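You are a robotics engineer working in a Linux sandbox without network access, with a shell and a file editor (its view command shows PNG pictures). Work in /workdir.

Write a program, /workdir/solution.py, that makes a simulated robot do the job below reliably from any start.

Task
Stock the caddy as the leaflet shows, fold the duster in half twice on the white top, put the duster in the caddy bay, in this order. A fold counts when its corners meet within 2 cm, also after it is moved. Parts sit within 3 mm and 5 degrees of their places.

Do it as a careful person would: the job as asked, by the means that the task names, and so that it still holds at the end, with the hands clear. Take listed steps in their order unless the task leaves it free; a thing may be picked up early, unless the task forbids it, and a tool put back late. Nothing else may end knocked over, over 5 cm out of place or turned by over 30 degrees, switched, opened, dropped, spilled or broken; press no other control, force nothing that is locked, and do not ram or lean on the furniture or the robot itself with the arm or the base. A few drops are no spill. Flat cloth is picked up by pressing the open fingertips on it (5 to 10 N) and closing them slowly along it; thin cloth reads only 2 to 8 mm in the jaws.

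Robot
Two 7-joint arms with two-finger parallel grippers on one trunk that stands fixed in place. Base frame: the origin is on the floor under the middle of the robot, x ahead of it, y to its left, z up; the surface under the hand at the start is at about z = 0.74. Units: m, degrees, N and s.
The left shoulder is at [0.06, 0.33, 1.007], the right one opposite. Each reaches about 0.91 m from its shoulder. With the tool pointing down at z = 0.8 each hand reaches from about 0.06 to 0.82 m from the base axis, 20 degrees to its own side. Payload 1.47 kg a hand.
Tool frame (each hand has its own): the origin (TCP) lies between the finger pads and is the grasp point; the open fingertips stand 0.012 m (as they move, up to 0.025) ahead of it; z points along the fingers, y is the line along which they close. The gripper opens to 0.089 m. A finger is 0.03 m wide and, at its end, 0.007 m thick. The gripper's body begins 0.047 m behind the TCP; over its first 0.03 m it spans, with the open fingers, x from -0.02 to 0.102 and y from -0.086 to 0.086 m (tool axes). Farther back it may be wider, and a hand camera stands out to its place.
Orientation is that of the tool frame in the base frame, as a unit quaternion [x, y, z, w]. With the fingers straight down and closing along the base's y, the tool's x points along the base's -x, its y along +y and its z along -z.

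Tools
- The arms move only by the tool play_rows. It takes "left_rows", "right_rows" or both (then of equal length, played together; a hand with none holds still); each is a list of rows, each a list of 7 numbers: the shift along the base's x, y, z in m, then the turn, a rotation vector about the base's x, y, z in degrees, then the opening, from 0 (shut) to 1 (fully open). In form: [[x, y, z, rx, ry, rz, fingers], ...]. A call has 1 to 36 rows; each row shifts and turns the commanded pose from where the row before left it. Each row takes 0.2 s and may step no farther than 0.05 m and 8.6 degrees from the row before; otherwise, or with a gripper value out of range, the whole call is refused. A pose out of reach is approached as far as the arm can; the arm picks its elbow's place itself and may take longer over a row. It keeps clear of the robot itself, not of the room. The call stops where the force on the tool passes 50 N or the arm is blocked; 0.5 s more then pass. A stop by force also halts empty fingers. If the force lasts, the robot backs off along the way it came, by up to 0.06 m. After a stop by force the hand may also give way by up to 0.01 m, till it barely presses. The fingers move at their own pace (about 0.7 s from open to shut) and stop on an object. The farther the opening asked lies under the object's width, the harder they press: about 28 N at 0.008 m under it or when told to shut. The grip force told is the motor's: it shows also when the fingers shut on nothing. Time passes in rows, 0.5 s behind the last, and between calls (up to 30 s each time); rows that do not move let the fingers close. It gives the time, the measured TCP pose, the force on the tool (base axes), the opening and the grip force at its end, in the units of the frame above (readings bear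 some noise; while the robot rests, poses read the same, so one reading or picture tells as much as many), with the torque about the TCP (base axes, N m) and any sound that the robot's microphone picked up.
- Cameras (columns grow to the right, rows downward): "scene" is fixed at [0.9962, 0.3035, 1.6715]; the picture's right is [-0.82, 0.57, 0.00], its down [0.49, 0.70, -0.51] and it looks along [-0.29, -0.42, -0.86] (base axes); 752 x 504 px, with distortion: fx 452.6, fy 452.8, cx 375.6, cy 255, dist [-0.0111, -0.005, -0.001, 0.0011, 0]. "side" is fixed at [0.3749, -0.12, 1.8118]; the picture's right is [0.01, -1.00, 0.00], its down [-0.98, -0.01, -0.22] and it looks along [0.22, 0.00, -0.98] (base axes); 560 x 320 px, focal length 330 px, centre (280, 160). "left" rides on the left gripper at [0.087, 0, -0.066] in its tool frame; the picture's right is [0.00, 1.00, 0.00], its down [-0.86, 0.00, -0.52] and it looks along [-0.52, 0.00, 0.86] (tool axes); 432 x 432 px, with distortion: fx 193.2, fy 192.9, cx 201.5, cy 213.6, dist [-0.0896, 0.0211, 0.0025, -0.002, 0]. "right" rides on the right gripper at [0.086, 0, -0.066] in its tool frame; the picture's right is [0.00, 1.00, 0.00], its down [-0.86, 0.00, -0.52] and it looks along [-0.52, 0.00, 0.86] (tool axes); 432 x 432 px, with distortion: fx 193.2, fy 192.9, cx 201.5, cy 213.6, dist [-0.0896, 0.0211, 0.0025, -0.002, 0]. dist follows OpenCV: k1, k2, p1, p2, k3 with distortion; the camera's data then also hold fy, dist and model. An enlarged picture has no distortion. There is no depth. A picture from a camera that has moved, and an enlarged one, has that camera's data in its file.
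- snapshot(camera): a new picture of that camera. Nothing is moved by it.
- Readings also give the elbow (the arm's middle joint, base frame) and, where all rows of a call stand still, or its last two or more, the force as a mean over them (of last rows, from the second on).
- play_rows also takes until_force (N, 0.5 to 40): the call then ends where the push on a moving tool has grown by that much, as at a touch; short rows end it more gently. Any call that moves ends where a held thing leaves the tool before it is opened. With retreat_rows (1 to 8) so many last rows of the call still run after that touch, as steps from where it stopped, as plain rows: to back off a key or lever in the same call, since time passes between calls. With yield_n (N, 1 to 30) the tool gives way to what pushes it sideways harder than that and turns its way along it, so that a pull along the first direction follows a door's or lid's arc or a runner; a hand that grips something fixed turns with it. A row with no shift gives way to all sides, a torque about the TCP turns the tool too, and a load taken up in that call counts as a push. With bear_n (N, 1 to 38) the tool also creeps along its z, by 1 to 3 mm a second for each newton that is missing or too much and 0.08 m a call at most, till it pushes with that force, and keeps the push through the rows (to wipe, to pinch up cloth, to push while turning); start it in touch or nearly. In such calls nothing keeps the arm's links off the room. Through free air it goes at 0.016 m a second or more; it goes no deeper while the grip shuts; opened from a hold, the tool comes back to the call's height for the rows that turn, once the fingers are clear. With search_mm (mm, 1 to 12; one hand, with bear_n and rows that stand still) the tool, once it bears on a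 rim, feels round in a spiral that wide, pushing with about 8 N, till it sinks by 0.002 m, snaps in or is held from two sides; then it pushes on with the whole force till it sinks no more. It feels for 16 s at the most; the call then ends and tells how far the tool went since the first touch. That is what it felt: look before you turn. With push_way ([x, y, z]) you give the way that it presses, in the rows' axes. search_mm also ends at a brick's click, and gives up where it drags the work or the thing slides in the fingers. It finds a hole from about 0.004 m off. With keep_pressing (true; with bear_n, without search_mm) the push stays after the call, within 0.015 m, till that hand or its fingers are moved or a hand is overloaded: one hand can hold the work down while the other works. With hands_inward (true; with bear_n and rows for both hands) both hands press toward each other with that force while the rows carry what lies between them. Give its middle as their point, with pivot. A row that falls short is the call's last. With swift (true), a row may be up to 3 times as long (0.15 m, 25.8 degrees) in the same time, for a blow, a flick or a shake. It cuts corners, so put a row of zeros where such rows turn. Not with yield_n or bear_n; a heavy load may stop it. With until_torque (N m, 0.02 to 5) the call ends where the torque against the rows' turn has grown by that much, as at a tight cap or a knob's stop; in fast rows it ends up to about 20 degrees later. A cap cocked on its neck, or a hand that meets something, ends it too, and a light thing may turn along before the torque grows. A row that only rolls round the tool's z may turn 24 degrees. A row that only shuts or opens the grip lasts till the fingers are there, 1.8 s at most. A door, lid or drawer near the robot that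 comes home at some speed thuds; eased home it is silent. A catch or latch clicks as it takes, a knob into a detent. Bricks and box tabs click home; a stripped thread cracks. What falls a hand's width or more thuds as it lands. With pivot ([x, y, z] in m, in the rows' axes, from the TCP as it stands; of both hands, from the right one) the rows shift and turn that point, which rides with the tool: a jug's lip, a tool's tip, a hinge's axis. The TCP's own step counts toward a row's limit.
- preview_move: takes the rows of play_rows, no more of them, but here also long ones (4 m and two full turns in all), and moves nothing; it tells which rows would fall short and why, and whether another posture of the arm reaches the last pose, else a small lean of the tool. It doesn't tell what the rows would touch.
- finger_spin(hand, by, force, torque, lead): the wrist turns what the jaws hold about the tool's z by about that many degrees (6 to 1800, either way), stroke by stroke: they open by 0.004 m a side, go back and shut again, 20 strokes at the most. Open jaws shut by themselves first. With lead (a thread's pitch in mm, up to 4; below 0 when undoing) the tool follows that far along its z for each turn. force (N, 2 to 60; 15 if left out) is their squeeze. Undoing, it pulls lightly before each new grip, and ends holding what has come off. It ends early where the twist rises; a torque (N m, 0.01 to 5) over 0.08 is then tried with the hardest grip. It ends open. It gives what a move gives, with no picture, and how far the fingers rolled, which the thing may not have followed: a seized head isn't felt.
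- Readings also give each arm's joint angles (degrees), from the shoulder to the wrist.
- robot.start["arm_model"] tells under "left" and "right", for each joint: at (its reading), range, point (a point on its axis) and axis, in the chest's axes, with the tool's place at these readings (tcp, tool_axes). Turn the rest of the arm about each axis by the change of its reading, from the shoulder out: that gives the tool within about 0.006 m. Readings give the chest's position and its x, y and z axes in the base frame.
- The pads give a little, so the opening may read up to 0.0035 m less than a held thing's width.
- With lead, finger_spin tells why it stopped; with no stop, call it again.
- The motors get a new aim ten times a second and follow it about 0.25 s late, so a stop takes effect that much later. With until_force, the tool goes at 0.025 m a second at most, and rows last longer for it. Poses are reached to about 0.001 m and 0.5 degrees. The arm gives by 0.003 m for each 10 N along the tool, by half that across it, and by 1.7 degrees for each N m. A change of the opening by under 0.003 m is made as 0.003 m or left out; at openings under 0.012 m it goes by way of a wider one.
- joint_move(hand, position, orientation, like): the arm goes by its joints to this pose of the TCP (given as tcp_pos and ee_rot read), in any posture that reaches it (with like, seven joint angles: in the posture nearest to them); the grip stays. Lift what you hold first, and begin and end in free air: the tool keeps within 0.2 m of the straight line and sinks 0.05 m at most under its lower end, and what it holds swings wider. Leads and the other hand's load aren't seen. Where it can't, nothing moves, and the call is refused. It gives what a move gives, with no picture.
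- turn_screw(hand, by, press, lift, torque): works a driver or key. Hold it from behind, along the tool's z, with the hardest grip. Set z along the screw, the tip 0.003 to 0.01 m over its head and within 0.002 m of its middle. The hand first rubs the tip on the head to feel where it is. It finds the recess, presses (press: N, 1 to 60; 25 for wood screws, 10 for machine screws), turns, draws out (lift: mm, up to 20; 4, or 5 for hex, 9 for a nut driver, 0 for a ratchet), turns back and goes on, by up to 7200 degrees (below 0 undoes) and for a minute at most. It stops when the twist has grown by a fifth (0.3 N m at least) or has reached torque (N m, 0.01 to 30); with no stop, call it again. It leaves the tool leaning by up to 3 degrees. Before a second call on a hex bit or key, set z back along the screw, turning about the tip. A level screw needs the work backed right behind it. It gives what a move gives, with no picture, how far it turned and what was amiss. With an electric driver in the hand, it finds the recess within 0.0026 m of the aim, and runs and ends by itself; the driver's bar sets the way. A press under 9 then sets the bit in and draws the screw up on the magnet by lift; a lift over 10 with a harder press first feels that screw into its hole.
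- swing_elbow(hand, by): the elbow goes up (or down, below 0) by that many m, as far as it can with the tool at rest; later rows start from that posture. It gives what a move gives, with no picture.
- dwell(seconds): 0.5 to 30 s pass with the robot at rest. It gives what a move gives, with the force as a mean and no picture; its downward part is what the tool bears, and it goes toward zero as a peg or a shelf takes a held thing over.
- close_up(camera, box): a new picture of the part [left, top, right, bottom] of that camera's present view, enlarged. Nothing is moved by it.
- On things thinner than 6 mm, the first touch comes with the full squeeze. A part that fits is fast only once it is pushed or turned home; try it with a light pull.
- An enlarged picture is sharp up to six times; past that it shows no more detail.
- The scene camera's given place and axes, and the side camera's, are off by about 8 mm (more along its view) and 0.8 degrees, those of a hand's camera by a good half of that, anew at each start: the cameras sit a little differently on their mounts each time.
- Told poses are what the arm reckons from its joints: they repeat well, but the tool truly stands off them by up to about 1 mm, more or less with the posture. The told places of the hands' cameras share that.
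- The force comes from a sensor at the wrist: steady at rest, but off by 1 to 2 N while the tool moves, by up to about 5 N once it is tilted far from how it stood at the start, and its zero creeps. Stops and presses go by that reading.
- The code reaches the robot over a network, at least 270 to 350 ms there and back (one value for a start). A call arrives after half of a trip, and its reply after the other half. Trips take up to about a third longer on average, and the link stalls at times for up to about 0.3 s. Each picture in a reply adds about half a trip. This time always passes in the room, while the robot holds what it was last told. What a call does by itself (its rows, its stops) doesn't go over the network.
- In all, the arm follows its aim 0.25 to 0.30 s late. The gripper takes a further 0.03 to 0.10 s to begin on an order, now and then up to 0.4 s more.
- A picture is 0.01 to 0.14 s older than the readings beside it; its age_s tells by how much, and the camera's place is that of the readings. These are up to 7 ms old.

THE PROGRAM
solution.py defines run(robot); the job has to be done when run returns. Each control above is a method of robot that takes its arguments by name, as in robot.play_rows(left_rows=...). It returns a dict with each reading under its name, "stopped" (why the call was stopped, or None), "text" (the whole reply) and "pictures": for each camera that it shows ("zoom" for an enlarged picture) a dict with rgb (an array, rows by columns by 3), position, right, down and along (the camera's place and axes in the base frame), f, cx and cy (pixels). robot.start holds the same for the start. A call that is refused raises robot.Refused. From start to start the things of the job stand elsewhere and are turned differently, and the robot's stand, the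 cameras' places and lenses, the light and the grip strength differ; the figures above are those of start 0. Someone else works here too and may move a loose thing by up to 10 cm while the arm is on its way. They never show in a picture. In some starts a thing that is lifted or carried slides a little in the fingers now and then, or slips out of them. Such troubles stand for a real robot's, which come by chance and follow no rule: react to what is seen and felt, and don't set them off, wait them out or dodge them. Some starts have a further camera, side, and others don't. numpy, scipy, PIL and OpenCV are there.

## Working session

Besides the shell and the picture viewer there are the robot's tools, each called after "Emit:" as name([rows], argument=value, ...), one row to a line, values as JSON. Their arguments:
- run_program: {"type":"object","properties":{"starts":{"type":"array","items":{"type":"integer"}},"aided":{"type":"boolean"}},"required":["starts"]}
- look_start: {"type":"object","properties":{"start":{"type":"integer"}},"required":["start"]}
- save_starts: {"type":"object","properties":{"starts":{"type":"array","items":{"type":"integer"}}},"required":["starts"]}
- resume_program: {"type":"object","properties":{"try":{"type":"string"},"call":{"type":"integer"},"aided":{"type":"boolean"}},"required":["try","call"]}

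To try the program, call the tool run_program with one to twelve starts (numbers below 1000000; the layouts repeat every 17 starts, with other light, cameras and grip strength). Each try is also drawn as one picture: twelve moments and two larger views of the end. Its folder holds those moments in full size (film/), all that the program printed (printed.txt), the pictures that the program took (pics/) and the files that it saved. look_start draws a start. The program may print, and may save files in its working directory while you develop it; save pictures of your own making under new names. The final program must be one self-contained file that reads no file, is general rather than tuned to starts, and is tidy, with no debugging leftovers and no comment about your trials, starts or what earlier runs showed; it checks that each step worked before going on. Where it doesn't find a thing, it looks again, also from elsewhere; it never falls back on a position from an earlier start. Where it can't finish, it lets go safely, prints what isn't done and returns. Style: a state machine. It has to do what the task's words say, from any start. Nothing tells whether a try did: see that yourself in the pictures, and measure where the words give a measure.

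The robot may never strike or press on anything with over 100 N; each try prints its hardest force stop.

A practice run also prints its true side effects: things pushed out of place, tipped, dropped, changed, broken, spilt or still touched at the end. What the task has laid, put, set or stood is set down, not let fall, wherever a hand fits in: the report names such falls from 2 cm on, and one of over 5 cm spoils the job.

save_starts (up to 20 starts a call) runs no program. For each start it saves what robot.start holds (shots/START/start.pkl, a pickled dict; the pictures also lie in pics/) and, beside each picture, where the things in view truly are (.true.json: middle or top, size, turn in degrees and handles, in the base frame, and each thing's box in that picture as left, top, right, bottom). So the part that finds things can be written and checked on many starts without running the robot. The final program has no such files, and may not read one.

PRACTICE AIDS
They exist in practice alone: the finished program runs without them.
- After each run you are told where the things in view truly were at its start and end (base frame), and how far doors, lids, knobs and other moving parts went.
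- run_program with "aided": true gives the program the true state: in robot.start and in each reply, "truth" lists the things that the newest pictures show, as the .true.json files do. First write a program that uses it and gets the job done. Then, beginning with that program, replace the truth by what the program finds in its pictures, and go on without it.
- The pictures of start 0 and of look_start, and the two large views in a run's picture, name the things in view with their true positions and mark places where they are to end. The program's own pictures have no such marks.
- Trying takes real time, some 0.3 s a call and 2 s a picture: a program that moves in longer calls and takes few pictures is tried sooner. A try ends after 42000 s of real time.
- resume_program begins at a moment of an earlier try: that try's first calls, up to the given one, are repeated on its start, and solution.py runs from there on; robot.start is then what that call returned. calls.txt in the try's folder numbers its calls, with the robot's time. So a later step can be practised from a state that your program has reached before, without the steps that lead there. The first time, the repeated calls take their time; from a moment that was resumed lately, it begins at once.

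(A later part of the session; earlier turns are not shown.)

```bash
cd /workdir/dev; cat fold.py; grep -n "front" stock.py main.py parts.py
```

```text
# ---------------------------------------------------------------- handling the duster

PINCH_AHEAD, TOW = 0.022, 0.028
ONE_LAYER, TWO_LAYERS, FOUR_LAYERS = 0.0014, 0.0032, (0.0034, 0.007)
DIVE = [(-0.042, 0.04, 0.07), (-0.042, -0.04, 0.07), (-0.008, -0.04, 0.07)]
SCOOP = [(-0.008, -0.022, 0.05), (-0.009, -0.008, 0.034), (-0.0105, -0.002, 0.02)]
LOW_POSTURE = [70, 15, -35, 165, 12, -57, 108]


class Pair:
    """Both hands as one body, placed by the point midway between their fingertips, a yaw and a forward lean."""

    def __init__(self, rig):
        self.rig = rig
        left, right = self.tips()
        self.middle, self.half = (left + right) / 2, math.dist(left[:2], right[:2]) / 2
        self.yaw, self.lean, self.least_gap = wrap(bearing_of(left - right) - 90), 0.0, 0.001
        self.axes = {side: turn([0, 0, -self.yaw]) @ rig.axes(side) for side in SIDES}

    def tips(self):
        return [self.rig.pos(side) + PINCH_AHEAD * self.rig.axes(side)[:, 2] for side in SIDES]

    def splay(self, left, right):
        """From the next move on, the cameras face outward and the fingers lean inward by these angles."""
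        self.axes = {"left": tool_axes(90, -left), "right": tool_axes(-90, -right)}

    def upright(self):
        """From the next move on, the fingers lean only as the pair does, and the cameras do not face inward."""
        for side, out in OUTWARD.items():
            outward = 90 + wrap(out * bearing_of(self.axes[side][:, 0]) - 90)
            self.axes[side] = tool_axes(out * np.clip(outward, 0, 90))

    def pose(self, side, middle, yaw, lean):
        axes = turn([0, 0, yaw]) @ turn([0, -lean, 0]) @ self.axes[side]
        return middle + OUTWARD[side] * self.half * heading(yaw + 90) - PINCH_AHEAD * axes[:, 2], axes

    def go(self, *way, gap=None, **options):
        """Goes through (middle, yaw, lean) waypoints, turning in small steps so that the hands keep their distance."""
        steps = []
        for middle, yaw, lean in way:
            count = max(1, math.ceil(abs(yaw - self.yaw) / 8))
            changes = (self.middle, middle), (self.yaw, yaw), (self.lean, lean)
            steps += zip(*(np.linspace(old, new, count + 1)[1:] for old, new in changes))
            self.middle, self.yaw, self.lean = middle, yaw, lean
        return self.rig.move(**{side: [(*self.pose(side, *step), gap) for step in steps] for side in SIDES}, **options)

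    def carry(self, *way, **options):
        stopped = self.go(*way, **options)
        if min(self.rig.gap(side) for side in SIDES) < self.least_gap:
            raise Slip("the duster slipped out of the fingers")
        if stopped and stopped != SHORT:
            raise Trouble("the hands were stopped on their way")

    def stretch(self, half):
        """Parts the hands until the cloth between them is just taut."""
        self.half = half
        self.go((self.middle, self.yaw, self.lean), until_force=2)
        self.half = math.dist(*self.tips()) / 2 - 0.004


class Folder:
    """Opens the duster out, folds it and puts it in the bay."""

    def __init__(self, bench):
        self.bench, self.rig = bench, bench.rig
        self.main = bench.hand
        self.other = "left" if self.main == "right" else "right"
        self.out = OUTWARD[self.other]
        self.square_on = -math.degrees(math.atan(bench.front[1]))
        self.centre = bench.caddy.origin[1] + 0.395 * self.out
        self.seen_at = self.centre + 0.1 * self.out
        self.disturbed, self.hint, self.dice = False, (np.zeros(3), 0.0), np.random.default_rng(0)

    def place(self, depth, aside, height):
        """A point by its distance behind the top's edge, from the work's centre line away from the caddy, and over the top."""
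        y = self.centre + aside * self.out
        return np.array([self.bench.front[0] + self.bench.front[1] * y + depth, y, self.bench.top + height])

    def holds(self, side):
        return self.rig.asked[side] < 0.001 < self.rig.gap(side)

    def view(self, depth, y):
        eye = at_height(self.place(depth, (y - self.centre) * self.out, 0), self.bench.top + 0.34)
        corners = at_height(eye, self.bench.top) + [[0.33, 0.27, 0], [-0.12, -0.27, 0]]
        return self.bench.look_down(eye, 0, corners)

    def seen_from(self):
        """The y at which the camera is as nearly over the duster as it gets beside the other hand."""
        return self.out * min(self.seen_at * self.out, self.centre * self.out + 0.12)

    def look(self, thickness=0.003):
        """The duster's outline, from more places if the first view does not show all of it."""
        views = []
        for depth, y in ((0.05, self.seen_from()), (0.16, self.centre + 0.12 * self.out), (0.0, self.centre - 0.1 * self.out),
                         (0.1, self.bench.caddy.origin[1])):
            views.append(self.view(depth, y))
            outline = Outline(views, self.bench.top + thickness)
            if outline.area and outline.whole:
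                break
        if not outline.area:
            raise Trouble("the duster was not found")
        note("outline", round(outline.area / SQUARE ** 2, 2), outline.whole, outline.middle[:2])
        self.seen_at = outline.middle[1]
        return outline

    def look_closer(self, outline):
        """Adds a view from above the duster's far side, which trims off what only seems to be covered by raised folds."""
        view = self.view(min(self.bench.inland(outline.rim).max() - 0.04, 0.26), self.seen_from())
        closer = Outline(outline.views + [view], outline.level)
        return closer if closer.area else outline

    def corner_spread(self, box, aside, height, steepest):
        """Judges a near corner of the folded duster from beyond it, where the edges of its layers face the camera."""
        first, second = heading(box.yaw), -aside * self.out * heading(box.yaw + 90)
        corner = at_height(box.middle - (box.size[0] * first + box.size[1] * second) / 2, self.bench.top + height)
        yaw = bearing_of(-first - second)
        side, idle = (self.other, self.main) if aside > 0 else (self.main, self.other)
        poses = [eye_pose(corner + 0.2 * turn(angle * heading(yaw + 90)) @ UP, yaw, 26 - angle)
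                 for angle in range(steepest, -30, -4)]
        self.bench.park(idle)
        self.bench.travel(*next((pose for pose in poses if self.rig.slack(side, *pose) > 0.005), poses[-1]), FULL_GAP, side)
        spread = corner_spread(self.rig.look(side, around(corner - 0.015 * heading(yaw), 0.06)), corner, first, second)
        note("CORNER", corner[:2].round(4).tolist(), round(yaw, 1), steepest, (spread * 1e3).round(1))
        self.bench.park(side)
        return spread

    def touch_pose(self, place, yaw, lean, gap):
        """The pose in which the open fingertips stand on the top around a place."""
        axes = tool_axes(yaw, lean)
        corner = -0.014 * np.clip(lean / 11.5, -1, 1)
        return at_height(place, self.bench.top) - axes @ [corner, 0, tip_length(gap)], axes

    def reach(self, side, place, yaw, leans=(0, 8, -8, 16, -16, 25, -25, 35, -35)):
        """A pinch at this place as (place, yaw, lean), as upright as the arm allows. None if it cannot be made."""
        if place is None or self.bench.inland(place) < 0.012 or abs(yaw - self.rig.azimuth(side, place)) > 172:
            return None
        if self.bench.caddy.distance(place) < 0.045 and not self.bench.caddy.in_bay(place, 0.05):
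            return None
        for lean in leans:
            tcp, axes = self.touch_pose(place, yaw, lean, 0.05)
            if min(self.rig.slack(side, tcp + up * UP, axes) for up in (0, 0.09)) > 0.004:
                return place, yaw, lean
        return None

    def hover(self, side, spot, gap):
        tcp, axes = self.touch_pose(*spot, gap)
        self.bench.travel(tcp + 0.08 * UP, axes, gap, side)

    def approach(self, outline, spots, gap, agreement):
        """Brings the open fingers over their spots and makes sure that the duster still lies there as it was seen."""
        if not self.holds(self.other):
            self.bench.park(self.other)
        if self.main in spots:
            self.hover(self.main, spots[self.main], gap)
        else:
            self.bench.park(self.main)
        if self.other in spots:
            self.hover(self.other, spots[self.other], gap)
        for side, spot in spots.items():
            found = outline.agreement(self.rig.look(side), spot[0])
            note("pinch", side, spot[0][:2], spot[1], spot[2], found)
            if found < agreement:
                raise Trouble("the duster does not lie as it was seen")

    def press_and_close(self, spots, gap, flat=True):
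        """Presses the open fingertips on the cloth, closes them along it and lifts them a little."""
        rig = self.rig
        poses = {side: self.touch_pose(*spot, gap) for side, spot in spots.items()}
        way = {side: [(tcp + 0.008 * UP, axes)] for side, (tcp, axes) in poses.items()}
        if rig.move(**way, speed=0.1, **({} if flat else dict(until_force=7))):
            for side in spots:
                rig.go(side, *way[side], until_force=7)
        rig.move(**{side: [(None,)] for side in spots}, least=3, bear_n=8, push_way=DOWN)
        with contextlib.suppress(Slip):
            rig.move(**{side: [(None, None, 0.0)] for side in spots}, least=5, settle=2, bear_n=8, push_way=DOWN)
            rig.move(**{side: [(rig.pos(side) + 0.008 * UP,)] for side in spots}, settle=4)
        note("gaps", [rig.gap(side) for side in spots])

    def pinch(self, outline, spots, gap, flat=True):
        """Takes hold of the duster at these spots; a hand that misses tries again, wider."""
        rig = self.rig
        self.approach(outline, spots, gap, 0.85 if flat else 0.6)
        for wider in (0.0, 0.008, 0.016):
            if wider:
                rig.move(**{side: [(rig.pos(side) + 0.012 * UP, None, gap + wider)] for side in spots}, least=3)
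                places = {side: outline.foothold(place, heading(yaw + 90), gap + wider, 0.006)
                          for side, (place, yaw, _) in spots.items()}
                spots = {side: spot if places[side] is None else (places[side], *spot[1:]) for side, spot in spots.items()}
            self.press_and_close(spots, gap + wider, flat)
            spots = {side: spot for side, spot in spots.items() if rig.gap(side) < ONE_LAYER}
            if not spots:
                self.disturbed = True
                return
        raise Trouble("the fingers did not get hold of the duster")

    def release(self, sides, gap, back=0.0):
        """Opens the fingers, draws them back along their length and parks the hands."""
        rig = self.rig
        rig.move(**{side: [(None, None, gap)] for side in sides}, least=4)
        clear = {side: rig.pos(side) - back * rig.axes(side)[:, 2] for side in sides}
        rig.move(**{side: [(p,), (p + 0.14 * UP,)] for side, p in clear.items()}, speed=0.09)
        for side in sides:
            self.bench.park(side, over_top=True)

    def set_down(self, pair, way, speed, gap, back=0.0):
        """Carries the duster to its place and lets go of it there, but nowhere else."""
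        pair.carry(*way, speed=speed)
        if math.dist(np.mean(pair.tips(), axis=0), pair.middle) > 0.02:
            raise Trouble("the hands did not get to where the duster is laid")
        self.release(SIDES, gap, back)

    def trail(self, side):
        """Lets the duster hang from one hand and draws it out along the top, away from the caddy."""
        rig, high = self.rig, (self.place(0.11, -0.13, 0.45), tool_axes(self.square_on, 45))
        end, lean = (self.place(0.15, 0.32, 0.04), 10) if side == self.other else (self.place(0.15, 0.12, 0.04), 35)
        lifted = at_height(rig.pos(side), max(rig.pos(side)[2], self.bench.top + 0.19))
        if rig.go(side, (lifted, tool_axes(rig.azimuth(side, lifted), 30)), high, speed=0.16, settle=3):
            self.bench.travel(*high, side=side)
        way = (end + [0, -0.06 * self.out, 0.025], tool_axes(rig.azimuth(side, end), lean)), (end,)
        if rig.go(side, *way, speed=0.13):
            self.bench.travel(end, way[0][1], side=side)
        self.seen_at = self.centre + 0.06 * self.out

    def put_down(self):
        """Lays whatever is held of the duster on the free part of the top, by one hand, and clears the hands away."""
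        keepers = [side for side in (self.other, self.main) if self.holds(side) and self.disturbed][:1]
        for side in SIDES:
            if side not in keepers:
                self.release([side], max(self.rig.asked[side], 0.04))
        for side in keepers:
            with contextlib.suppress(Slip):
                self.trail(side)
            self.release([side], 0.05)

    def tip_spots(self, outline, side, tip):
        """The ways in which a hand can pinch a tip, as (merit, spot), the best first."""
        found = []
        for yaw in OUTWARD[side] * np.arange(-60, 121, 15):
            closing = heading(yaw + 90)
            spot = self.reach(side, outline.foothold(tip.point, closing, 0.046, 0.006), yaw)
            if spot:
                deepest = max(math.dist(tip.point, spot[0] + s * closing) for s in (0.023, -0.023))
                found.append((tip.merit - 8 * max(deepest - 0.055, 0) - 0.3 * max(0.7 - abs(closing @ tip.way), 0)
                              - 0.002 * abs(spot[2]) - 0.0005 * abs(yaw - 50 * OUTWARD[side]), spot))
        return sorted(found, key=lambda way: -way[0])

    def hands_fit(self, *poses):
        """Whether two hands and their wrists keep clear of each other."""
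        hands = [tcp + hand_points(0.06) @ axes.T for tcp, axes in poses]
        wrists = [tcp - np.linspace(0.1, 0.25, 4)[:, None] * axes[:, 2] for tcp, axes in poses]
        return all(np.linalg.norm(a[:, None] - b, axis=-1).min() > room for (a, b), room in ((hands, 0.05), (wrists, 0.15)))

    def tips_of(self, outline, whim):
        """The outline's tips; `whim` brings chance into their merits, so that a failed choice is not repeated for ever."""
        tips = [tip._replace(merit=tip.merit + whim * self.dice.normal()) for tip in outline.tips()]
        note("tips", [(t.point[:2].round(3).tolist(), round(float(t.merit), 2)) for t in tips])
        return tips

    def pair_spots(self, outline, whim):
        """Pinches on two clean tips that lie about as far apart as two corners do, or None."""
        tips = self.tips_of(outline, whim)
        ways = [[(tip, *way) for tip in tips for way in self.tip_spots(outline, side, tip)[:5] if way[0] > 0.62]
                for side in SIDES]
        pairs = [(merit_a + merit_b, left, right) for (a, merit_a, left), (b, merit_b, right) in itertools.product(*ways)
                 if 0.17 < math.dist(a.point, b.point) < 1.1 * SQUARE and unit(left[0] - right[0])[1] > 0.35]
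        for _, *spots in sorted(pairs, key=lambda pair: -pair[0]):
            if self.hands_fit(*(self.touch_pose(*spot, 0.05) for spot in spots)):
                return dict(zip(SIDES, spots))
        return None

    def draw_out(self, outline, whim):
        """Lets the duster hang by one tip and draws it out along the top, away from the caddy. Gives the holding hand."""
        rig, tips = self.rig, self.tips_of(outline, whim) + [Tip(outline.middle, heading(90), -1.0)]
        (known, worth), self.hint = self.hint, (np.zeros(3), 0.0)
        ways = sorted(((merit - 0.5 * (side == self.main) + worth * (math.dist(tip.point, known) < 0.08), side, spot)
                       for side in SIDES for tip in tips for merit, spot in self.tip_spots(outline, side, tip)[:1]),
                      key=lambda way: -way[0])
        if not ways:
            raise Trouble("the duster lies out of reach")
        _, side, spot = ways[0]
        self.pinch(outline, {side: spot}, 0.046, flat=False)
        if rig.gap(side) > TWO_LAYERS and len(ways) > 1 and ways[1][0] > 0.5:
            self.release([side], 0.046)
            _, side, spot = ways[1]
            self.pinch(outline, {side: spot}, 0.046, flat=False)
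        self.trail(side)
        if not self.holds(side):
            raise Slip("the duster slipped out of the fingers")
        return side

    def take_second_tip(self, whim, anyway):
        """With one tip held and the rest drawn out, pinches a tip at the side. Tells whether that was worth doing.

        Held by a free corner, the duster reaches nearly as far as its diagonal, to the opposite corner."""
        outline = Outline([self.view(0.05, self.seen_at)], self.bench.top + 0.006)
        if not outline.area:
            raise Trouble("the duster was not found")
        holding = self.rig.pos(self.other), self.rig.axes(self.other)
        held = at_height(holding[0], 0.0)
        tail = max(outline.rim, key=lambda point: math.dist(point, held))
        note("tail", tail[:2], math.dist(tail, held))
        if math.dist(tail, held) < SQUARE - 0.008 and not anyway:
            self.hint = held, -0.4
            return False
        opposite = np.interp(math.dist(tail, held), (0.29, 0.35), (0.0, 0.7))
        ways = [(merit - opposite * (math.dist(tip.point, tail) < 0.06) - 3 * max(0.24 - math.dist(tip.point, held), 0), spot)
                for tip in self.tips_of(outline, whim) if math.dist(tip.point, held) > 0.17
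                for merit, spot in self.tip_spots(outline, self.main, tip)]
        for _, spot in sorted(ways, key=lambda way: -way[0]):
            if self.hands_fit(holding, self.touch_pose(*spot, 0.05)):
                self.pinch(outline, {self.main: spot}, 0.046, flat=False)
                return True
        raise Trouble("no second tip of the duster could be reached")

    def edge_spots(self, outline, edge, depth, inset):
        """Pinches for both hands at the ends of a line that runs `depth` within an edge. None if out of reach."""
        along = edge.along * np.sign(edge.along[1])
        middle = edge.middle + depth * edge.inward
        low, high = outline.span(middle, along)
        spots = {"left": self.reach("left", middle + (high - inset) * along, bearing_of(along)),
                 "right": self.reach("right", middle + (low + inset) * along, bearing_of(-along))}
        return spots if all(spots.values()) and along[1] > 0.3 else None

    def lay_flat(self, shift, depth):
        """Hangs the duster from both hands before the top's edge and draws it over that edge, that far onto the top."""
        pair, yaw = Pair(self.rig), self.square_on
        pair.half = max(pair.half - 0.012, 0.08)
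        pair.carry((pair.middle + 0.05 * UP, pair.yaw, 0), speed=0.12)
        pair.upright()
        pair.carry((self.place(0.076, shift / 2, 0.375), yaw, 45), speed=0.15)
        pair.stretch(0.24)
        note("stretched", pair.half * 2)
        aside = pair.half - 0.16 + shift
        pair.carry((self.place(-0.035, aside, 0.32), yaw, 30), (self.place(-0.042, aside, 0.16), yaw, 10), speed=0.13)
        self.set_down(pair, [(self.place(0.088, aside, 0.068), yaw, 10), (self.place(depth - 0.007, aside, 0.024), yaw, 25),
                             (self.place(depth, aside, 0.014), yaw, 25)], 0.1, 0.04)
        self.seen_at = self.place(0, aside, 0)[1]

    def fold(self, aside, height):
        """Lifts the pinched middle line, hangs the halves before the top's edge and draws them over it, taut and even."""
        pair, yaw = Pair(self.rig), self.square_on
        pair.half -= 0.001
        lifted = at_height(pair.middle - 0.03 * heading(yaw), self.bench.top + 0.185)
        lean = 20 * (abs(pair.yaw - yaw) < 45)
        pair.carry((pair.middle + 0.03 * UP, pair.yaw, 0), (lifted, pair.yaw, lean), speed=0.08)
        pair.carry((self.place(0.06, aside, 0.185), yaw, lean), (self.place(-0.035, aside, 0.18), yaw, 20),
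                   (self.place(-0.04, aside, 0.1), yaw, 10), speed=0.08, spin=25)
        note("hanging")
        end = self.place(SQUARE / 2 - 0.008, aside, height)
        lean = next((lean for lean in range(-15, 20, 5)
                     if min(self.rig.slack(side, *pair.pose(side, end + 0.01 * UP, yaw, lean)) for side in SIDES) > 0.005), 20)
        way = (self.place(0.035, aside, 0.05), yaw, lean / 2), (end + [-0.007, 0, 0.008], yaw, lean), (end, yaw, lean)
        self.set_down(pair, way, 0.07, 0.03, 0.035)
        self.seen_at = end[1]

    def cross_spots(self, box):
        """Grips at both ends of the halved duster's short middle line. None if out of reach."""
        way = heading(box.yaw)
        crest = box.middle + box.size[0] / 2 * way
        spots = {self.other: self.reach(self.other, crest - 0.013 * way, box.yaw, (0,)),
                 self.main: (crest - (SQUARE / 2 - 0.014) * way, box.yaw, LEAN)}
        return spots if all(spots.values()) else None

    def pinch_both_layers(self, outline, spots):
        """Tows the pinched fold a little, which raises a ridge in both layers, and takes that ridge at the open edges."""
        rig, far, near = self.rig, self.other, self.main
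        self.approach(outline, spots, 0.044, 0.85)
        self.press_and_close({far: spots[far]}, 0.044)
        if rig.gap(far) > TWO_LAYERS:
            self.disturbed, start, tow = True, rig.pos(far) + 0.012 * UP, TOW * heading(spots[far][1])
            rig.go(far, (start,), (start + tow,), speed=0.05, settle=2)
            note("towed")
            tcp = self.touch_pose(*spots[near], 0.02)[0] + tow
            if not rig.go(near, (tcp + 0.05 * UP,), (tcp + 0.009 * UP,), speed=0.08):
                rig.go(near, (None, None, 0.0), least=5, settle=2)
        note("gaps", [rig.gap(side) for side in spots])
        note("took")
        if not (self.holds(far) and self.holds(near) and rig.gap(near) > TWO_LAYERS):
            self.release(SIDES, 0.045)
            raise Trouble("the fingers did not get hold of both layers")

    def shove(self, outline, box, yaw, twist, shift):
        """Presses the open fingertips on the folded duster and turns and slides it on the top."""
        rig, side, gap = self.rig, self.main, 0.08
        spot = self.reach(side, box.middle, yaw, (0,))
        if not spot:
            raise Trouble("the folded duster lies out of reach")
        self.bench.park(self.other)
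        self.hover(side, spot, gap)
        if outline.agreement(rig.look(side), box.middle) < 0.85:
            raise Trouble("the duster does not lie as it was seen")
        rig.go(side, (self.touch_pose(*spot, gap)[0] + 0.01 * UP,), speed=0.1)
        rig.go(side, (None,), least=3, bear_n=5, push_way=DOWN)
        self.disturbed, start = True, rig.pos(side)
        way = [(start + t * shift, tool_axes(yaw + t * twist)) for t in (0.5, 1.0)]
        stopped = rig.go(side, *way, speed=0.05, spin=25, bear_n=5, push_way=DOWN)
        rig.go(side, (rig.pos(side) + 0.015 * UP, None, FULL_GAP), (rig.pos(side) + 0.09 * UP,))
        if stopped:
            raise Trouble("the duster could not be shifted")

    def take_overhang(self, box):
        """Scoops up the edges that droop over the top's edge and takes them by their faces, with both hands. Gives the pair."""
        rig, yaw = self.rig, self.square_on
        aside = (box.middle[1] - self.centre) * self.out

        def lead_lower_fingers(stages, **options):
            for depth, height, gap in stages:
                lower = tool_axes(yaw, 65) @ [-gap / 2, 0, tip_length(gap) - PINCH_AHEAD]
                if pair.go((self.place(depth, aside, height) - lower, yaw, 65), gap=gap, least=2, **options):
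                    self.bench.front[0] -= 0.002
                    back_out("the fingers met the top's edge")

        def back_out(why):
            rig.move(**{side: [(None, None, max(rig.asked[side], 0.03))] for side in SIDES}, least=2)
            rig.move(**{side: [(rig.pos(side) - 0.04 * heading(yaw),)] for side in SIDES}, speed=0.04)
            raise Trouble(why)

        for side in SIDES:
            self.bench.park(side)
        pair = Pair(rig)
        pair.splay(*(20, 12)[::self.out])
        rig.move(**{side: [(None, None, 0.07)] for side in SIDES})
        pair.half = 0.13
        for side in SIDES:
            rig.swing(side, *pair.pose(side, self.place(-0.02, aside, 0.15), yaw, 60), LOW_POSTURE)
        pair.half, pair.yaw = 0.065, yaw
        lead_lower_fingers(DIVE, speed=0.1)
        lead_lower_fingers(SCOOP, speed=0.025, until_force=8)
        rig.move(**{side: [(None, None, 0.0)] for side in SIDES}, least=6, settle=2)
        note("gaps", [rig.gap(side) for side in SIDES])
        if not all(FOUR_LAYERS[0] < rig.gap(side) < FOUR_LAYERS[1] for side in SIDES):
            back_out("the fingers did not get hold of all layers")
        self.disturbed, pair.least_gap = True, FOUR_LAYERS[0]
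        pair.carry((self.place(0.003, aside, 0.04), yaw, 65), (self.place(0.083, aside, 0.14), yaw, 65),
                   (self.place(0.12, aside, 0.2), yaw, 65), speed=0.08)
        return pair

    def lay_in_bay(self, pair):
        """Carries the hanging duster over the bay and lays it in from the far wall toward the near one."""
        caddy = self.bench.caddy

        def over_bay(ahead, height, lean):
            return caddy.world([Caddy.BAY_MIDDLE + ahead, 0.007 * self.out, height - Caddy.BLOCK]), caddy.yaw, lean

        pair.splay(*(34, -2)[::self.out])
        pair.carry(over_bay(0.06, 0.2, 65), speed=0.1, settle=2)
        self.rig.call("swing_elbow", hand=self.main, by=0.04)
        note("over bay")
        way = over_bay(0.06, 0.145, 65), over_bay(-0.018, 0.055, 48), over_bay(-0.045, 0.027, 28)
        self.set_down(pair, way, 0.06, 0.022, 0.06)
        self.seen_at = caddy.origin[1]
stock.py:13:        self.top, self.front = 0.74, None
stock.py:135:        return points[..., 0] - self.front[0] - self.front[1] * points[..., 1]
stock.py:156:        self.front = self.front or find_front(views, self.top)
stock.py:158:        low, high = [self.front[0] - 0.04, 0.1 * out - half], [0.97, 0.1 * out + half]
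stock.py:165:        note("survey", self.front, len(self.duster), [(p.kind.name, p.middle.round(3).tolist(), p.lying and round(bearing_of(p.axis)), round(float(p.score), 2)) for p in self.parts])
stock.py:224:        ahead = -math.degrees(math.atan(self.front[1]))
stock.py:225:        return solid([self.front[0], 0, 0] + heading(ahead), self.top, 0.0, (1.0, 2.0), ahead)
stock.py:305:        places = Plan([self.front[0], middle - 0.2], [0.85, middle + 0.2], 0.02).at(self.top).reshape(-1, 3)
stock.py:477:            places = [np.array([bench.front[0] + bench.front[1] * y + 0.032, y, 0]) for y in np.arange(-0.3, 0.3, 0.01)]
stock.py:478:            ahead = -math.degrees(math.atan(bench.front[1]))
main.py:55:            if self.state in STOCKING and self.bench.front:
parts.py:242:def find_front(views, top):
```

```bash
cd /workdir/dev; sed -n 236,260p parts.py; sed -n 1,330p stock.py
```

```text
            return foot, UP, 0.0
        rays = view.own_rays(view.project(P + N * offset[:, None]))[ok] @ view.axes.T
        x, rest = robust_fit(misfit, x, [0.001, 0.001, 0.001, 1.0], prior, spread, reach / 5)
    return x[:3], axis_of(x), (np.abs(rest) < 0.0005).sum() / max(view.clear(P + N * 0.001).sum(), 24)


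def find_front(views, top):
    """The top's near edge: its x straight ahead of the robot, and its slope along y."""
    plan = Plan([0.2, -0.5], [0.8, 0.5], 0.002)
    white, seen = plan.mean(views, top, lambda view: np.clip(view.light, 0, 0.8) * (np.abs(view.warm) < 0.08))
    rise = np.zeros_like(white)
    rise[2:-2] = (white[4:] - white[:-4]) * (seen[4:] > 0) * (seen[:-4] > 0)
    x, y = np.moveaxis(plan.xy, -1, 0)
    lines = [(plan.read(rise, np.stack([x + slope * y, y], -1)).sum(1), slope) for slope in np.linspace(-0.3, 0.3, 61)]
    strength, slope = max(lines, key=lambda line: line[0].max())
    edge = np.column_stack([x[strength.argmax(), 0] + slope * y[0], y[0], np.full(len(y[0]), top)])
    fits = [view.edges(view.light, edge, np.tile(heading(0), (len(edge), 1)), 0.008, 0.0015) for view in views]
    points = np.vstack([(edge + offset[:, None] * heading(0))[rise > 0.1] for offset, rise in fits])
    rough, scale = np.array([x[strength.argmax(), 0], slope]), np.array([0.001, 0.004])
    return robust_fit(lambda line: points[:, 0] - line[0] - line[1] * points[:, 1], rough, scale, rough, 3 * scale, 0.001)[0]


# ---------------------------------------------------------------- what is on the top

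Grip = collections.namedtuple("Grip", "tcp yaw lean gap width")


class Bench:
    """What is known of the top and the things on it."""

    def __init__(self, rig):
        self.rig = rig
        self.top, self.front = 0.74, None
        self.caddy, self.hand = None, "right"
        self.parts, self.seated, self.duster = [], set(), []

    def park(self, side, over_top=False):
        """Takes a hand out of the way, to the side or, while something may still cling to it, to a place over the top."""
        x, y = (0.63, 0.37) if over_top else (0.46, 0.33)
        place = np.array([x, y * OUTWARD[side], self.top + 0.34])
        if math.dist(self.rig.pos(side), place) > 0.01:
            self.rig.swing(side, place, tool_axes(0, LEAN))

    def rise(self, side, height):
        here = self.rig.pos(side)
        if here[2] < self.top + height - 0.003:
            self.rig.go(side, (at_height(here, self.top + height),))

    def travel(self, tcp, axes, gap=None, side=None):
        self.rig.travel(side or self.hand, tcp, axes, gap, self.top + 0.19)

    def look_down(self, eye, yaw, at):
        """A picture of the points `at` by the working hand, from the place `eye` or as near to it as the arm gets."""
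        rig, side = self.rig, self.hand
        poses = [eye_pose(eye - back * heading(rig.azimuth(side, eye)), yaw, lean)
                 for back in np.arange(0, 0.4, 0.02) for lean in (LEAN, 40)]
        self.rise(side, 0.11)
        self.travel(*next(pose for pose in poses if rig.slack(side, *pose) > 0.005), FULL_GAP)
        return rig.look(side, at)

    def find_caddy(self):
        rig, views = self.rig, []
        for side in SIDES:
            self.rise(side, 0.2)
            self.park(side)
            rig.grip(side, FULL_GAP)
            views.append(rig.look(side))
        for x, y in ((0.6, -0.35), (0.6, 0.35), (0.6, 0.0), (None, None)):
            self.caddy = find_caddy(views, self.top)
            if self.caddy is not None:
                self.hand = "left" if self.caddy.origin[1] > 0 else "right"
                return
            if x is not None:
                side = "left" if y > 0 else "right"
                rig.go(side, ([x, y, self.top + 0.3], tool_axes(0, LEAN)))
                views.append(rig.look(side))
                self.park(side)
        raise Trouble("the caddy was not found")

    def block_corners(self):
        return self.caddy.world([[a, b, 0] for a in (-0.09, 0.035) for b in (-0.135, 0.135)])

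    def calibrate(self):
        """Learns how the working hand's camera sits, and the top's height, from several views of the block."""
        rig, side, views = self.rig, self.hand, []
        for distance, yaw, lean in ((0.21, 0, 30), (0.21, 45, 30), (0.25, 50, 48), (0.19, 0, 18), (0.21, -45, 30),
                                    (0.25, -50, 48)):
            pose = aim_pose(self.caddy.origin, distance, self.caddy.yaw + yaw, lean)
            if rig.slack(side, *pose) > 0:
                self.travel(*pose)
                views.append(rig.look(side, self.block_corners()))
        if len(views) < 3:
            raise Trouble("the caddy is out of reach")
        rough, _, _ = fit_caddy(views[:1], self.caddy, np.zeros(6))
        caddy, mount, share = fit_caddy(views, rough, np.zeros(6), True, reaches=(0.014, 0.01, 0.005, 0.0025, 0.0015))
        note("calibrated", caddy.origin, caddy.yaw, mount, share)
        if share < 0.6:
            raise Trouble("the caddy's edges were not made out")
        self.caddy, rig.mount[side], self.top = caddy, mount, caddy.origin[2] - Caddy.BLOCK

    def track_caddy(self, view, others=()):
        """Brings the caddy's pose up to date from a view of its block. Tells whether the edges fit."""
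        filled = [index for kind, index in self.seated if kind is CAPACITOR]
        for reaches in ((0.004, 0.002, 0.0015), (0.012, 0.006, 0.003, 0.0015)):
            view.hide([p.hull(0.002) for p in (*self.stocked(), *others)])
            caddy, _, share = fit_caddy([view], self.caddy, self.rig.mount[self.hand], filled=filled, reaches=reaches)
            view.hide([])
            note("caddy", caddy.origin, caddy.yaw, share)
            if share > 0.62:
                self.caddy = caddy
                return True
        return False

    def relocate_caddy(self):
        """Finds the caddy anew from high above."""
        views = []
        for aside in (0.0, 0.12, -0.12):
            eye = self.caddy.world([-0.16, aside, 0.3])
            views.append(self.look_down(eye, 0, around(at_height(eye, self.top) + [0.06, 0, 0], 0.3)))
            if self.track_caddy(views[-1]):
                return
            self.caddy = find_caddy(views, self.top) or self.caddy
            if self.track_caddy(views[-1]):
                return

    def seat(self, kind, index):
        """A part as it sits in its place."""
        if kind is CAPACITOR:
            return Part(kind, self.caddy.world([0, index * Caddy.PITCH, kind.pin]))
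        return Part(kind, self.caddy.world([Caddy.PIN_ROW, index * Caddy.PITCH, 0]))

    def stocked(self):
        return [self.seat(*place) for place in self.seated]

    def levels(self):
        """The heights at which a loose part may rest, each with the test for where that can be."""
        def free_block(xy):
            ok = self.caddy.on_block(xy, 0.005)
            for part in self.stocked():
                ok &= np.linalg.norm(xy - part.foot[:2], axis=-1) > 0.022
            return ok

        def free_top(xy):
            reach = np.linalg.norm(xy - self.rig.shoulder[self.hand][:2], axis=-1)
            return (self.caddy.distance(xy) > 0.008) & (self.inland(xy) > 0.004) & (reach < 0.89)

        return [(self.top, free_top),
                (self.top + Caddy.FLOOR, lambda xy: self.caddy.in_bay(xy, 0.008)), (self.top + Caddy.BLOCK, free_block)]

    def level_of(self, part):
        return min(self.levels(), key=lambda level: abs(level[0] - part.level))

    def inland(self, points):
        """How far points lie behind the top's near edge."""
        return points[..., 0] - self.front[0] - self.front[1] * points[..., 1]

    def detect(self, views, low, high, level, allowed, close=False):
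        """What looks like a part on a level, standing or lying."""
        standing = find_parts(views, low, high, level, allowed, 0.001 if close else 0.0015)
        for view in views:
            view.hide([] if close else [p.hull(0.002) for p in self.stocked() + standing if p.score > 0.88])
        lying = find_lying(views, low, high, level, allowed, *((0.001, 5) if close else (0.002, 10)))
        for view in views:
            view.hide([])
        return standing + lying

    def survey(self, wide):
        """Finds the loose parts beside the caddy; if `wide`, also farther off and on the caddy. Gives the views."""
        out, views = OUTWARD[self.hand], []
        eyes = [(0.66, 0.2), (0.66, 0.0), (0.56, 0.1)]
        if wide:
            eyes += [(0.58, -0.16), (0.8, 0.08), (0.8, 0.36), (0.7, 0.56), (0.6, 0.38)]
        for x, y in eyes:
            eye = np.array([x, y * out, self.top + 0.33])
            views.append(self.look_down(eye, 0, at_height(eye, self.top) + [[0.3, 0, 0], [-0.15, 0.24, 0], [-0.15, -0.24, 0]]))
        self.front = self.front or find_front(views, self.top)
        half = 0.55 if wide else 0.36
        low, high = [self.front[0] - 0.04, 0.1 * out - half], [0.97, 0.1 * out + half]
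        finds = [p for level in self.levels()[:3 if wide else 1] for p in self.detect(views, low, high, *level)]
        self.parts = apart([p for p in finds if p.score > 0.6], lambda p: p.score - 0.2 * p.lying)
        plan = Plan(low, high, 0.012)
        yellow = plan.mean(views, self.top + 0.01, lambda view: view.yellow > 0.17)[0] > 0.6
        heights = np.minimum(ndimage.distance_transform_edt(yellow) * plan.step, 0.065)
        self.duster = [solid(xy, self.top + z, 0.008) for xy, z in zip(plan.xy[yellow], heights[yellow])]
        note("survey", self.front, len(self.duster), [(p.kind.name, p.middle.round(3).tolist(), p.lying and round(bearing_of(p.axis)), round(float(p.score), 2)) for p in self.parts])
        return views

    def likeness(self, kind, view):
        """Which pixels of a view have the colour of this kind of part: red, or grey against the wood or dark against the top."""
        if kind is BOBBIN:
            return view.red > 0.28
        rays = view.own_rays(np.dstack(np.indices(view.light.shape)[::-1]))
        low, high = (view.on_level(rays, self.top + z) for z in (0.0, Caddy.BLOCK))
        on_wood = np.minimum(self.caddy.distance(low), self.caddy.distance(high)) == 0
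        return (np.abs(view.warm) < 0.13) & (on_wood | ((view.light < 0.5) & (self.inland(low) > 0.004)))

    def find_askew(self, kind, views):
        """Finds, by its colour, a part that leans on something and so neither stands nor lies. None if there is none."""
        others = self.stocked() + [p for p in self.parts if p.kind is not kind and p.score > 0.88]
        known = self.caddy.fittings() + [p.hull(0.002) for p in others]
        likeness = functools.cache(lambda view: self.likeness(kind, view))
        for view in views:
            view.hide(known)
        plan, heights = Plan([0.3, -0.6], [0.95, 0.6], 0.004), self.top + np.arange(0.01, 0.06, 0.006)
        scores = np.array([cv2.blur(share * seen / (seen + 1), (5, 5)) * (self.caddy.local(plan.xy)[..., 0] < Caddy.FRONT)
                           for share, seen in (plan.mean(views, z, likeness) for z in heights)])
        for _ in range(3):
            layer, *cell = np.unravel_index(scores.argmax(), scores.shape)
            middle = at_height(plan.place(cell), heights[layer])
            yaw, above = self.rig.azimuth(self.hand, middle), at_height(middle, self.top + 0.23)
            close = [self.look_down(above + away * heading(yaw + way), yaw, around(middle, 0.055))
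                     for away, way in ((0.06, 0), (0.1, 90), (0.12, 180), (0.1, 270))]
            for view in close:
                view.hide(known)
            part = fit_askew(kind, close, middle, likeness)
            note("askew", kind.name, middle, scores.max(), part.middle, part.axis, part.score)
            if part.score > 0.35 and part.level > self.top - 0.005 and math.dist(part.middle, middle) < 0.035:
                self.parts = [p for p in self.parts if math.dist(p.middle, part.middle) > 0.025]
                return part
            scores *= np.linalg.norm(plan.xy - middle[:2], axis=-1) > 0.04
        return None

    def close_look(self, part, yaw):
        """Looks at a part and its neighbours from right above. Gives the part as seen, or None if it is not there."""
        view = self.look_down(at_height(part.middle, self.top + 0.215) - 0.01 * heading(yaw), yaw,
                              around(at_height(part.middle, part.level + 0.03), 0.085))
        finds = self.detect([view], part.middle - 0.075, part.middle + 0.075, *self.level_of(part), True)
        fits = [verified(p, view) for p in finds]
        fresh = apart([p for p in fits if p.score > 0.6])
        note("close look", [(p.kind.name, p.middle.round(4).tolist(), p.lying and round(bearing_of(p.axis)), round(float(p.score), 2)) for p in fits])
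        fresh = [p.reversed() if p.lying and p.axis @ part.axis < 0 else p for p in fresh]
        self.parts = fresh + [p for p in self.parts if p is not part and all(math.dist(p.middle[:2], q.middle[:2]) > (
            0.04 if p.lying or q.lying else 0.02) for q in fresh)]
        same = [p for p in fresh if p.kind is part.kind and math.dist(p.middle[:2], part.middle[:2]) < 0.025]
        return same[0] if same else None

    def solids(self, near, skip=None):
        """The things in the way around a place."""
        things = [p.solid() for p in self.parts + self.stocked() if p is not skip] + self.duster
        return np.array(self.caddy.solids() + [s for s in things if math.dist(s[:2], near[:2]) < 0.18])

    def slab(self):
        """The top itself, as a solid."""
        ahead = -math.degrees(math.atan(self.front[1]))
        return solid([self.front[0], 0, 0] + heading(ahead), self.top, 0.0, (1.0, 2.0), ahead)

    def best_grip(self, part, grips):
        """Of (grip, merit) pairs, the one that is best when room for the hand counts too; with its merit."""
        solids, best = self.solids(part.middle, part), (None, -np.inf)
        for grip, merit in grips:
            axes = tool_axes(grip.yaw, grip.lean)
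            if merit + 0.006 < best[1] or abs(wrap(grip.yaw - self.rig.azimuth(self.hand, grip.tcp))) > 105:
                continue
            if min(self.rig.slack(self.hand, grip.tcp + up * UP, axes) for up in (0, 0.06)) > 0.008:
                room = room_among(solids, grip.tcp + np.vstack([hand_points(grip.gap), hand_points(grip.width)]) @ axes.T)
                if room > 0.0005 and merit + min(room, 0.006) > best[1]:
                    best = grip, merit + min(room, 0.006)
        return best

    def upright_grips(self, part):
        """Grips with the fingers' lowest corners beside a standing part, as deep as its kind is gripped."""
        kind, straight = part.kind, self.rig.azimuth(self.hand, part.foot)
        for lean, play, yaw in itertools.product((LEAN, 40, 50), (0.006, 0.0035, 0.002), straight + np.arange(-100, 101, 5)):
            corner = tool_axes(yaw, lean) @ [-0.0142, 0, tip_length(2 * kind.radius) - 0.0005]
            tcp = part.foot + (kind.height - kind.grip_depth) * UP + (lean - 45) * 0.0002 * heading(yaw) - corner
            merit = 0.6 * play - 0.00002 * abs(yaw - (straight + self.caddy.yaw) / 2) - 0.0003 * (lean - LEAN)
            yield Grip(tcp, yaw, lean, 2 * (kind.radius + play), 2 * kind.radius), merit

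    def fallen_grips(self, part):
        """Grips around the middle of a part that lies or leans, across it or by its ends."""
        for yaw in bearing_of(part.axis) + np.arange(-180, 180, 10):
            slant = abs(heading(yaw + 90) @ part.axis)
            width, skew = (2 * part.kind.radius, slant) if slant < 0.7 else (part.kind.height, math.sqrt(1.002 - slant ** 2))
            ways = itertools.product((0.009, 0.005, 0.002), (0, 0.006, -0.006, 0.011, -0.011), (0, 15, LEAN, 45), (0.007, 0.004))
            for depth, shift, lean, play in ways if skew < 0.35 else ():
                axes = tool_axes(yaw, lean)
                tcp = part.middle + 0.003 * part.axis[2] * part.axis + axes @ [shift, 0, depth - tip_length(width)]
                if (tcp + hand_points(width) @ axes.T)[:, 2].min() > part.level + 0.0025:
                    gap = np.ptp(part.hull() @ axes[:, 1]) + 2 * play
                    yield Grip(tcp, yaw, lean, gap, width), 0.6 * play + 0.5 * depth - 0.3 * abs(shift) - 0.02 * skew

    def righting_grips(self, part):
        """Grips from straight above, near a lying part's upper end, that let a quarter turn stand it up."""
        width = 2 * part.kind.radius
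        tcp = at_height(part.middle + 0.0075 * part.axis, part.level + 0.003 + tip_length(width))
        return [(Grip(tcp, bearing_of(part.axis), 0, width + 2 * play, width), 0.6 * play) for play in (0.007, 0.004)]

    def pressing_grips(self, part, way):
        """Poses with the shut fingertips on top of a part."""
        top = at_height(part.middle, part.hull()[:, 2].max())
        for lean, shift, yaw in itertools.product((0, 15, 30), (0.0, 0.005), range(-120, 121, 10)):
            tcp = top + shift * way - tool_axes(yaw, lean) @ [-0.012 * (lean > 0), 0, tip_length(0.0)]
            yield Grip(tcp, yaw, lean, 0.0, 0.0), -0.0002 * lean - 0.3 * shift - 0.00001 * abs(yaw)

    def way_out(self, part, distance):
        """The way in which a part gains most room if it is slid that far."""
        solids, allowed = self.solids(part.middle, part), self.level_of(part)[1]
        solids = solids[solids[:, 2] > part.level + 0.004]

        def room(way):
            path = at_height(part.middle, -1.0) + np.linspace(0.25, 1, 4)[:, None] * distance * way
            return offsets_from(solids, path)[0].min(0).sum() - (~allowed(path[:, :2])).sum()

        return max(spokes(16), key=room)

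    def free_spot(self, held, gap, poses, far):
        """Where a held part has most room. `poses` are (place, axes, merit); gives the tool's pose there."""
        best = (-np.inf, None, None)
        for place, axes, merit in poses:
            part, tips = held.moved(np.zeros(3), axes), tip_length(gap) * axes[2, 2] - 0.015 * abs(axes[2, 0])
            tcp = at_height(place - part.middle, self.top - min(part.level, tips))
            if merit + far < best[0] or self.rig.slack(self.hand, tcp + 0.06 * UP, axes) < 0.015:
                continue
            solids = self.solids(place)
            hand = room_among(solids, tcp + hand_points(gap) @ axes.T)
            room = room_among(solids, at_height(tcp + part.middle, -1.0)[None]) - part.kind.radius
            if hand > 0.004 and room > 0.016 and merit + min(room, far) > best[0]:
                best = (merit + min(room, far), tcp, axes)
        if best[1] is None:
            raise Trouble("there is no room to set a part down")
        return best[1:]

    def open_places(self):
        middle = 0.1 if self.hand == "left" else -0.1
        places = Plan([self.front[0], middle - 0.2], [0.85, middle + 0.2], 0.02).at(self.top).reshape(-1, 3)
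        reach = np.linalg.norm((places - self.rig.shoulder[self.hand])[:, :2], axis=1)
        return places[(self.inland(places) > 0.06) & (self.caddy.distance(places) > 0.03) & (reach > 0.53) & (reach < 0.68)]


# ---------------------------------------------------------------- handling the parts

class Stocker:
    """Takes the loose parts, stands fallen ones up and sets them in their places."""

    CARRY = 0.072

    def __init__(self, bench):
        self.bench, self.rig = bench, bench.rig
        self.held, self.grip, self.taken_at, self.misjudged = None, None, None, np.zeros(3)

    @property
    def hand(self):
        return self.bench.hand

    def carried(self):
        return self.held.moved(self.rig.pos(self.hand), self.rig.axes(self.hand))

    def holds(self):
        return self.held is not None and -0.005 < self.rig.gap(self.hand) - self.grip.width < 0.003
```

```bash
cd /workdir; ls runs | tail -30; grep -rhoE "stopped[^|]{0,120}" runs/*/printed.txt 2>/dev/null | sed -E 's/[0-9.]+/N/g' | sort | uniq -c | sort -rn | head -20; grep -rh "passed its limit" runs/*/*.txt | head -5; head -5 runs/083_start122/calls.txt; cat dev/shots.py dev/an8.py
```

```text
080_start108
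080_start109
080_start110
080_start111
080_start112
080_start113
081_start78
081_start79
081_start80
081_start81
082_start82
082_start83
082_start84
082_start85
083_start114
083_start115
083_start116
083_start117
083_start118
083_start119
083_start120
083_start121
083_start122
083_start123
083_start124
083_start125
084_start122
086_start122
087_start122
088_start122
      2 stopped in row N (left hand): the force on the tool changed by as much as was asked; the commanded pose now lies on the row's l
      1 stopped': None, 'text': "right hand would fall short: row N (row N: the arm would meet the robot's body; short by N m and N
      1 stopped', 'text', 'time_s', 'left_tcp_pos', 'left_ee_rot', 'left_force', 'left_torque', 'left_finger_gap', 'left_grasp_force', 
      1 stopped', 'text', 'N times; it has an f, cx and cy of its own', 'truth', 'pictures']
      1 stopped on their way
      1 stopped in row N (right hand): the force on the tool passed its limit at N N (the readings are from after the stop); the comma
9 play_ t99.2/69 |r[ 0.5606 -0.2149  0.7782] F[-1.9  1.3 -0.1] g88.9/0 J[70, 67, -56, 146, -6, -66, 56]  ['stops so far: 1, the hardest at 61 N', 'stopped in row 3 (right hand): the force on the tool passed its limit at 61 N (the readings are from after the stop); the commanded pose is now the measured one']
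303 joint t610.1/1303 |l[0.4873 0.1463 0.7611] F[ 0.   0.8 -0.7] g23.9/0 J[98, 66, -79, 144, 121, 73, 23]  ['stopped (left hand): the force on the tool passed its limit at 54 N (the readings are from after the stop); the commanded pose is now the measured one']
270 joint t548.6/740 |l[0.6777 0.3538 1.0618] F[-1.5  1.1  0.3] g39.7/0 J[98, -45, -89, 107, -35, 39, 23]  ['the left forearm leant on something, up to 17 N', 'hardest press of base, trunk or arm so far: 33 N', 'stopped (left hand): the force on the tool passed its limit at 137 N (the readings are from after the stop); the commanded pose is now the measured one']
289 joint t600.0/835 |l[0.6248 0.3628 0.9579] F[-0.9 -0.1  0.4] g50.5/0 J[104, -66, -81, 109, -69, 72, 38]  ['the left forearm leant on something, up to 50 N', 'hardest press of base, trunk or arm so far: 33 N', 'stopped (left hand): the force on the tool passed its limit at 68 N (the readings are from after the stop); the commanded pose is now the measured one']
305 joint t637.1/908 |l[0.6231 0.2774 1.186 ] F[-1.2  0.5  0.1] g45.9/0 J[113, -65, -63, 88, -48, 79, 64]  ['the left forearm leant on something, up to 43 N', 'hardest press of base, trunk or arm so far: 33 N', 'stopped (left hand): the force on the tool passed its limit at 71 N (the readings are from after the stop); the commanded pose is now the measured one']
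1 4.0 s joint_move
2 5.4 s play_rows
3 5.7 s snapshot
4 7.7 s joint_move
5 11.8 s joint_move
import sys,re,glob,cv2,numpy as np
ims=[]
for r in sys.argv[3:]:
    d=glob.glob(f'/workdir/runs/{r}*')[0]
    for l in open(d+'/log.txt'):
        m=re.search(r'SHOT (\d+) ([^[]*)',l)
        if m:
            im=cv2.resize(cv2.imread(f'{d}/c/{int(m.group(1)):03d}.png'),(int(sys.argv[2]),)*2,interpolation=cv2.INTER_AREA); cv2.putText(im,m.group(2),(3,14),0,0.5,(255,0,0),1); ims.append(im)
n=int(sys.argv[1]); ims+=[np.zeros_like(ims[0])]*(-len(ims)%n)
cv2.imwrite('/workdir/v/a.png',np.vstack([np.hstack(ims[i:i+n]) for i in range(0,len(ims),n)]))
from an5 import *
def setup(run):
    Z=sorted(glob.glob(run+'/pics/*zoom.png'),key=lambda f:int(os.path.basename(f).split('_')[0]))
    W={s:jp(sorted(glob.glob(run+f'/pics/0??_{s}.png'))[1]).white for s in SIDES}
    V=[jp(f,W['right']) for f in Z[:6]]
    c,m,s=fit_caddy(V,Caddy([0.857,-0.375,0.768],0),np.zeros(6),True,reaches=(0.014,0.01,0.005,0.0025,0.0015))
    return Z,W,c,m
if __name__=='__main__':
  for run in sorted(glob.glob('/workdir/runs/08[03]_*')):
    Z,W,c,m=setup(run); top=c.origin[2]-Caddy.BLOCK
    V=[jp(f,W['right'],m) for f in Z[6:9]]
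    fr=find_front(V,top)
    out=[]
    ys=np.linspace(-0.25,0.25,60); P=np.column_stack([0*ys+0.495,ys,0*ys+top]); N=np.tile([1.,0,0],(60,1))
    later=[f for f in Z[50:] if abs(json.load(open(f[:-3]+'json'))['position'][0]-0.545)<0.01 and json.load(open(f[:-3]+'json'))['position'][2]>1.07][:1]
    for v in V+[jp(f,W['right'],m) for f in later]:
        o,r=v.edges(v.light,P,N,0.008,0.0015); ok=r>0.1
        out.append((int(ok.sum()),round(float(np.median(o[ok]))*1e3,1) if ok.any() else None))
    print(run[-3:],round(top,4),np.round(fr,4),out)
```

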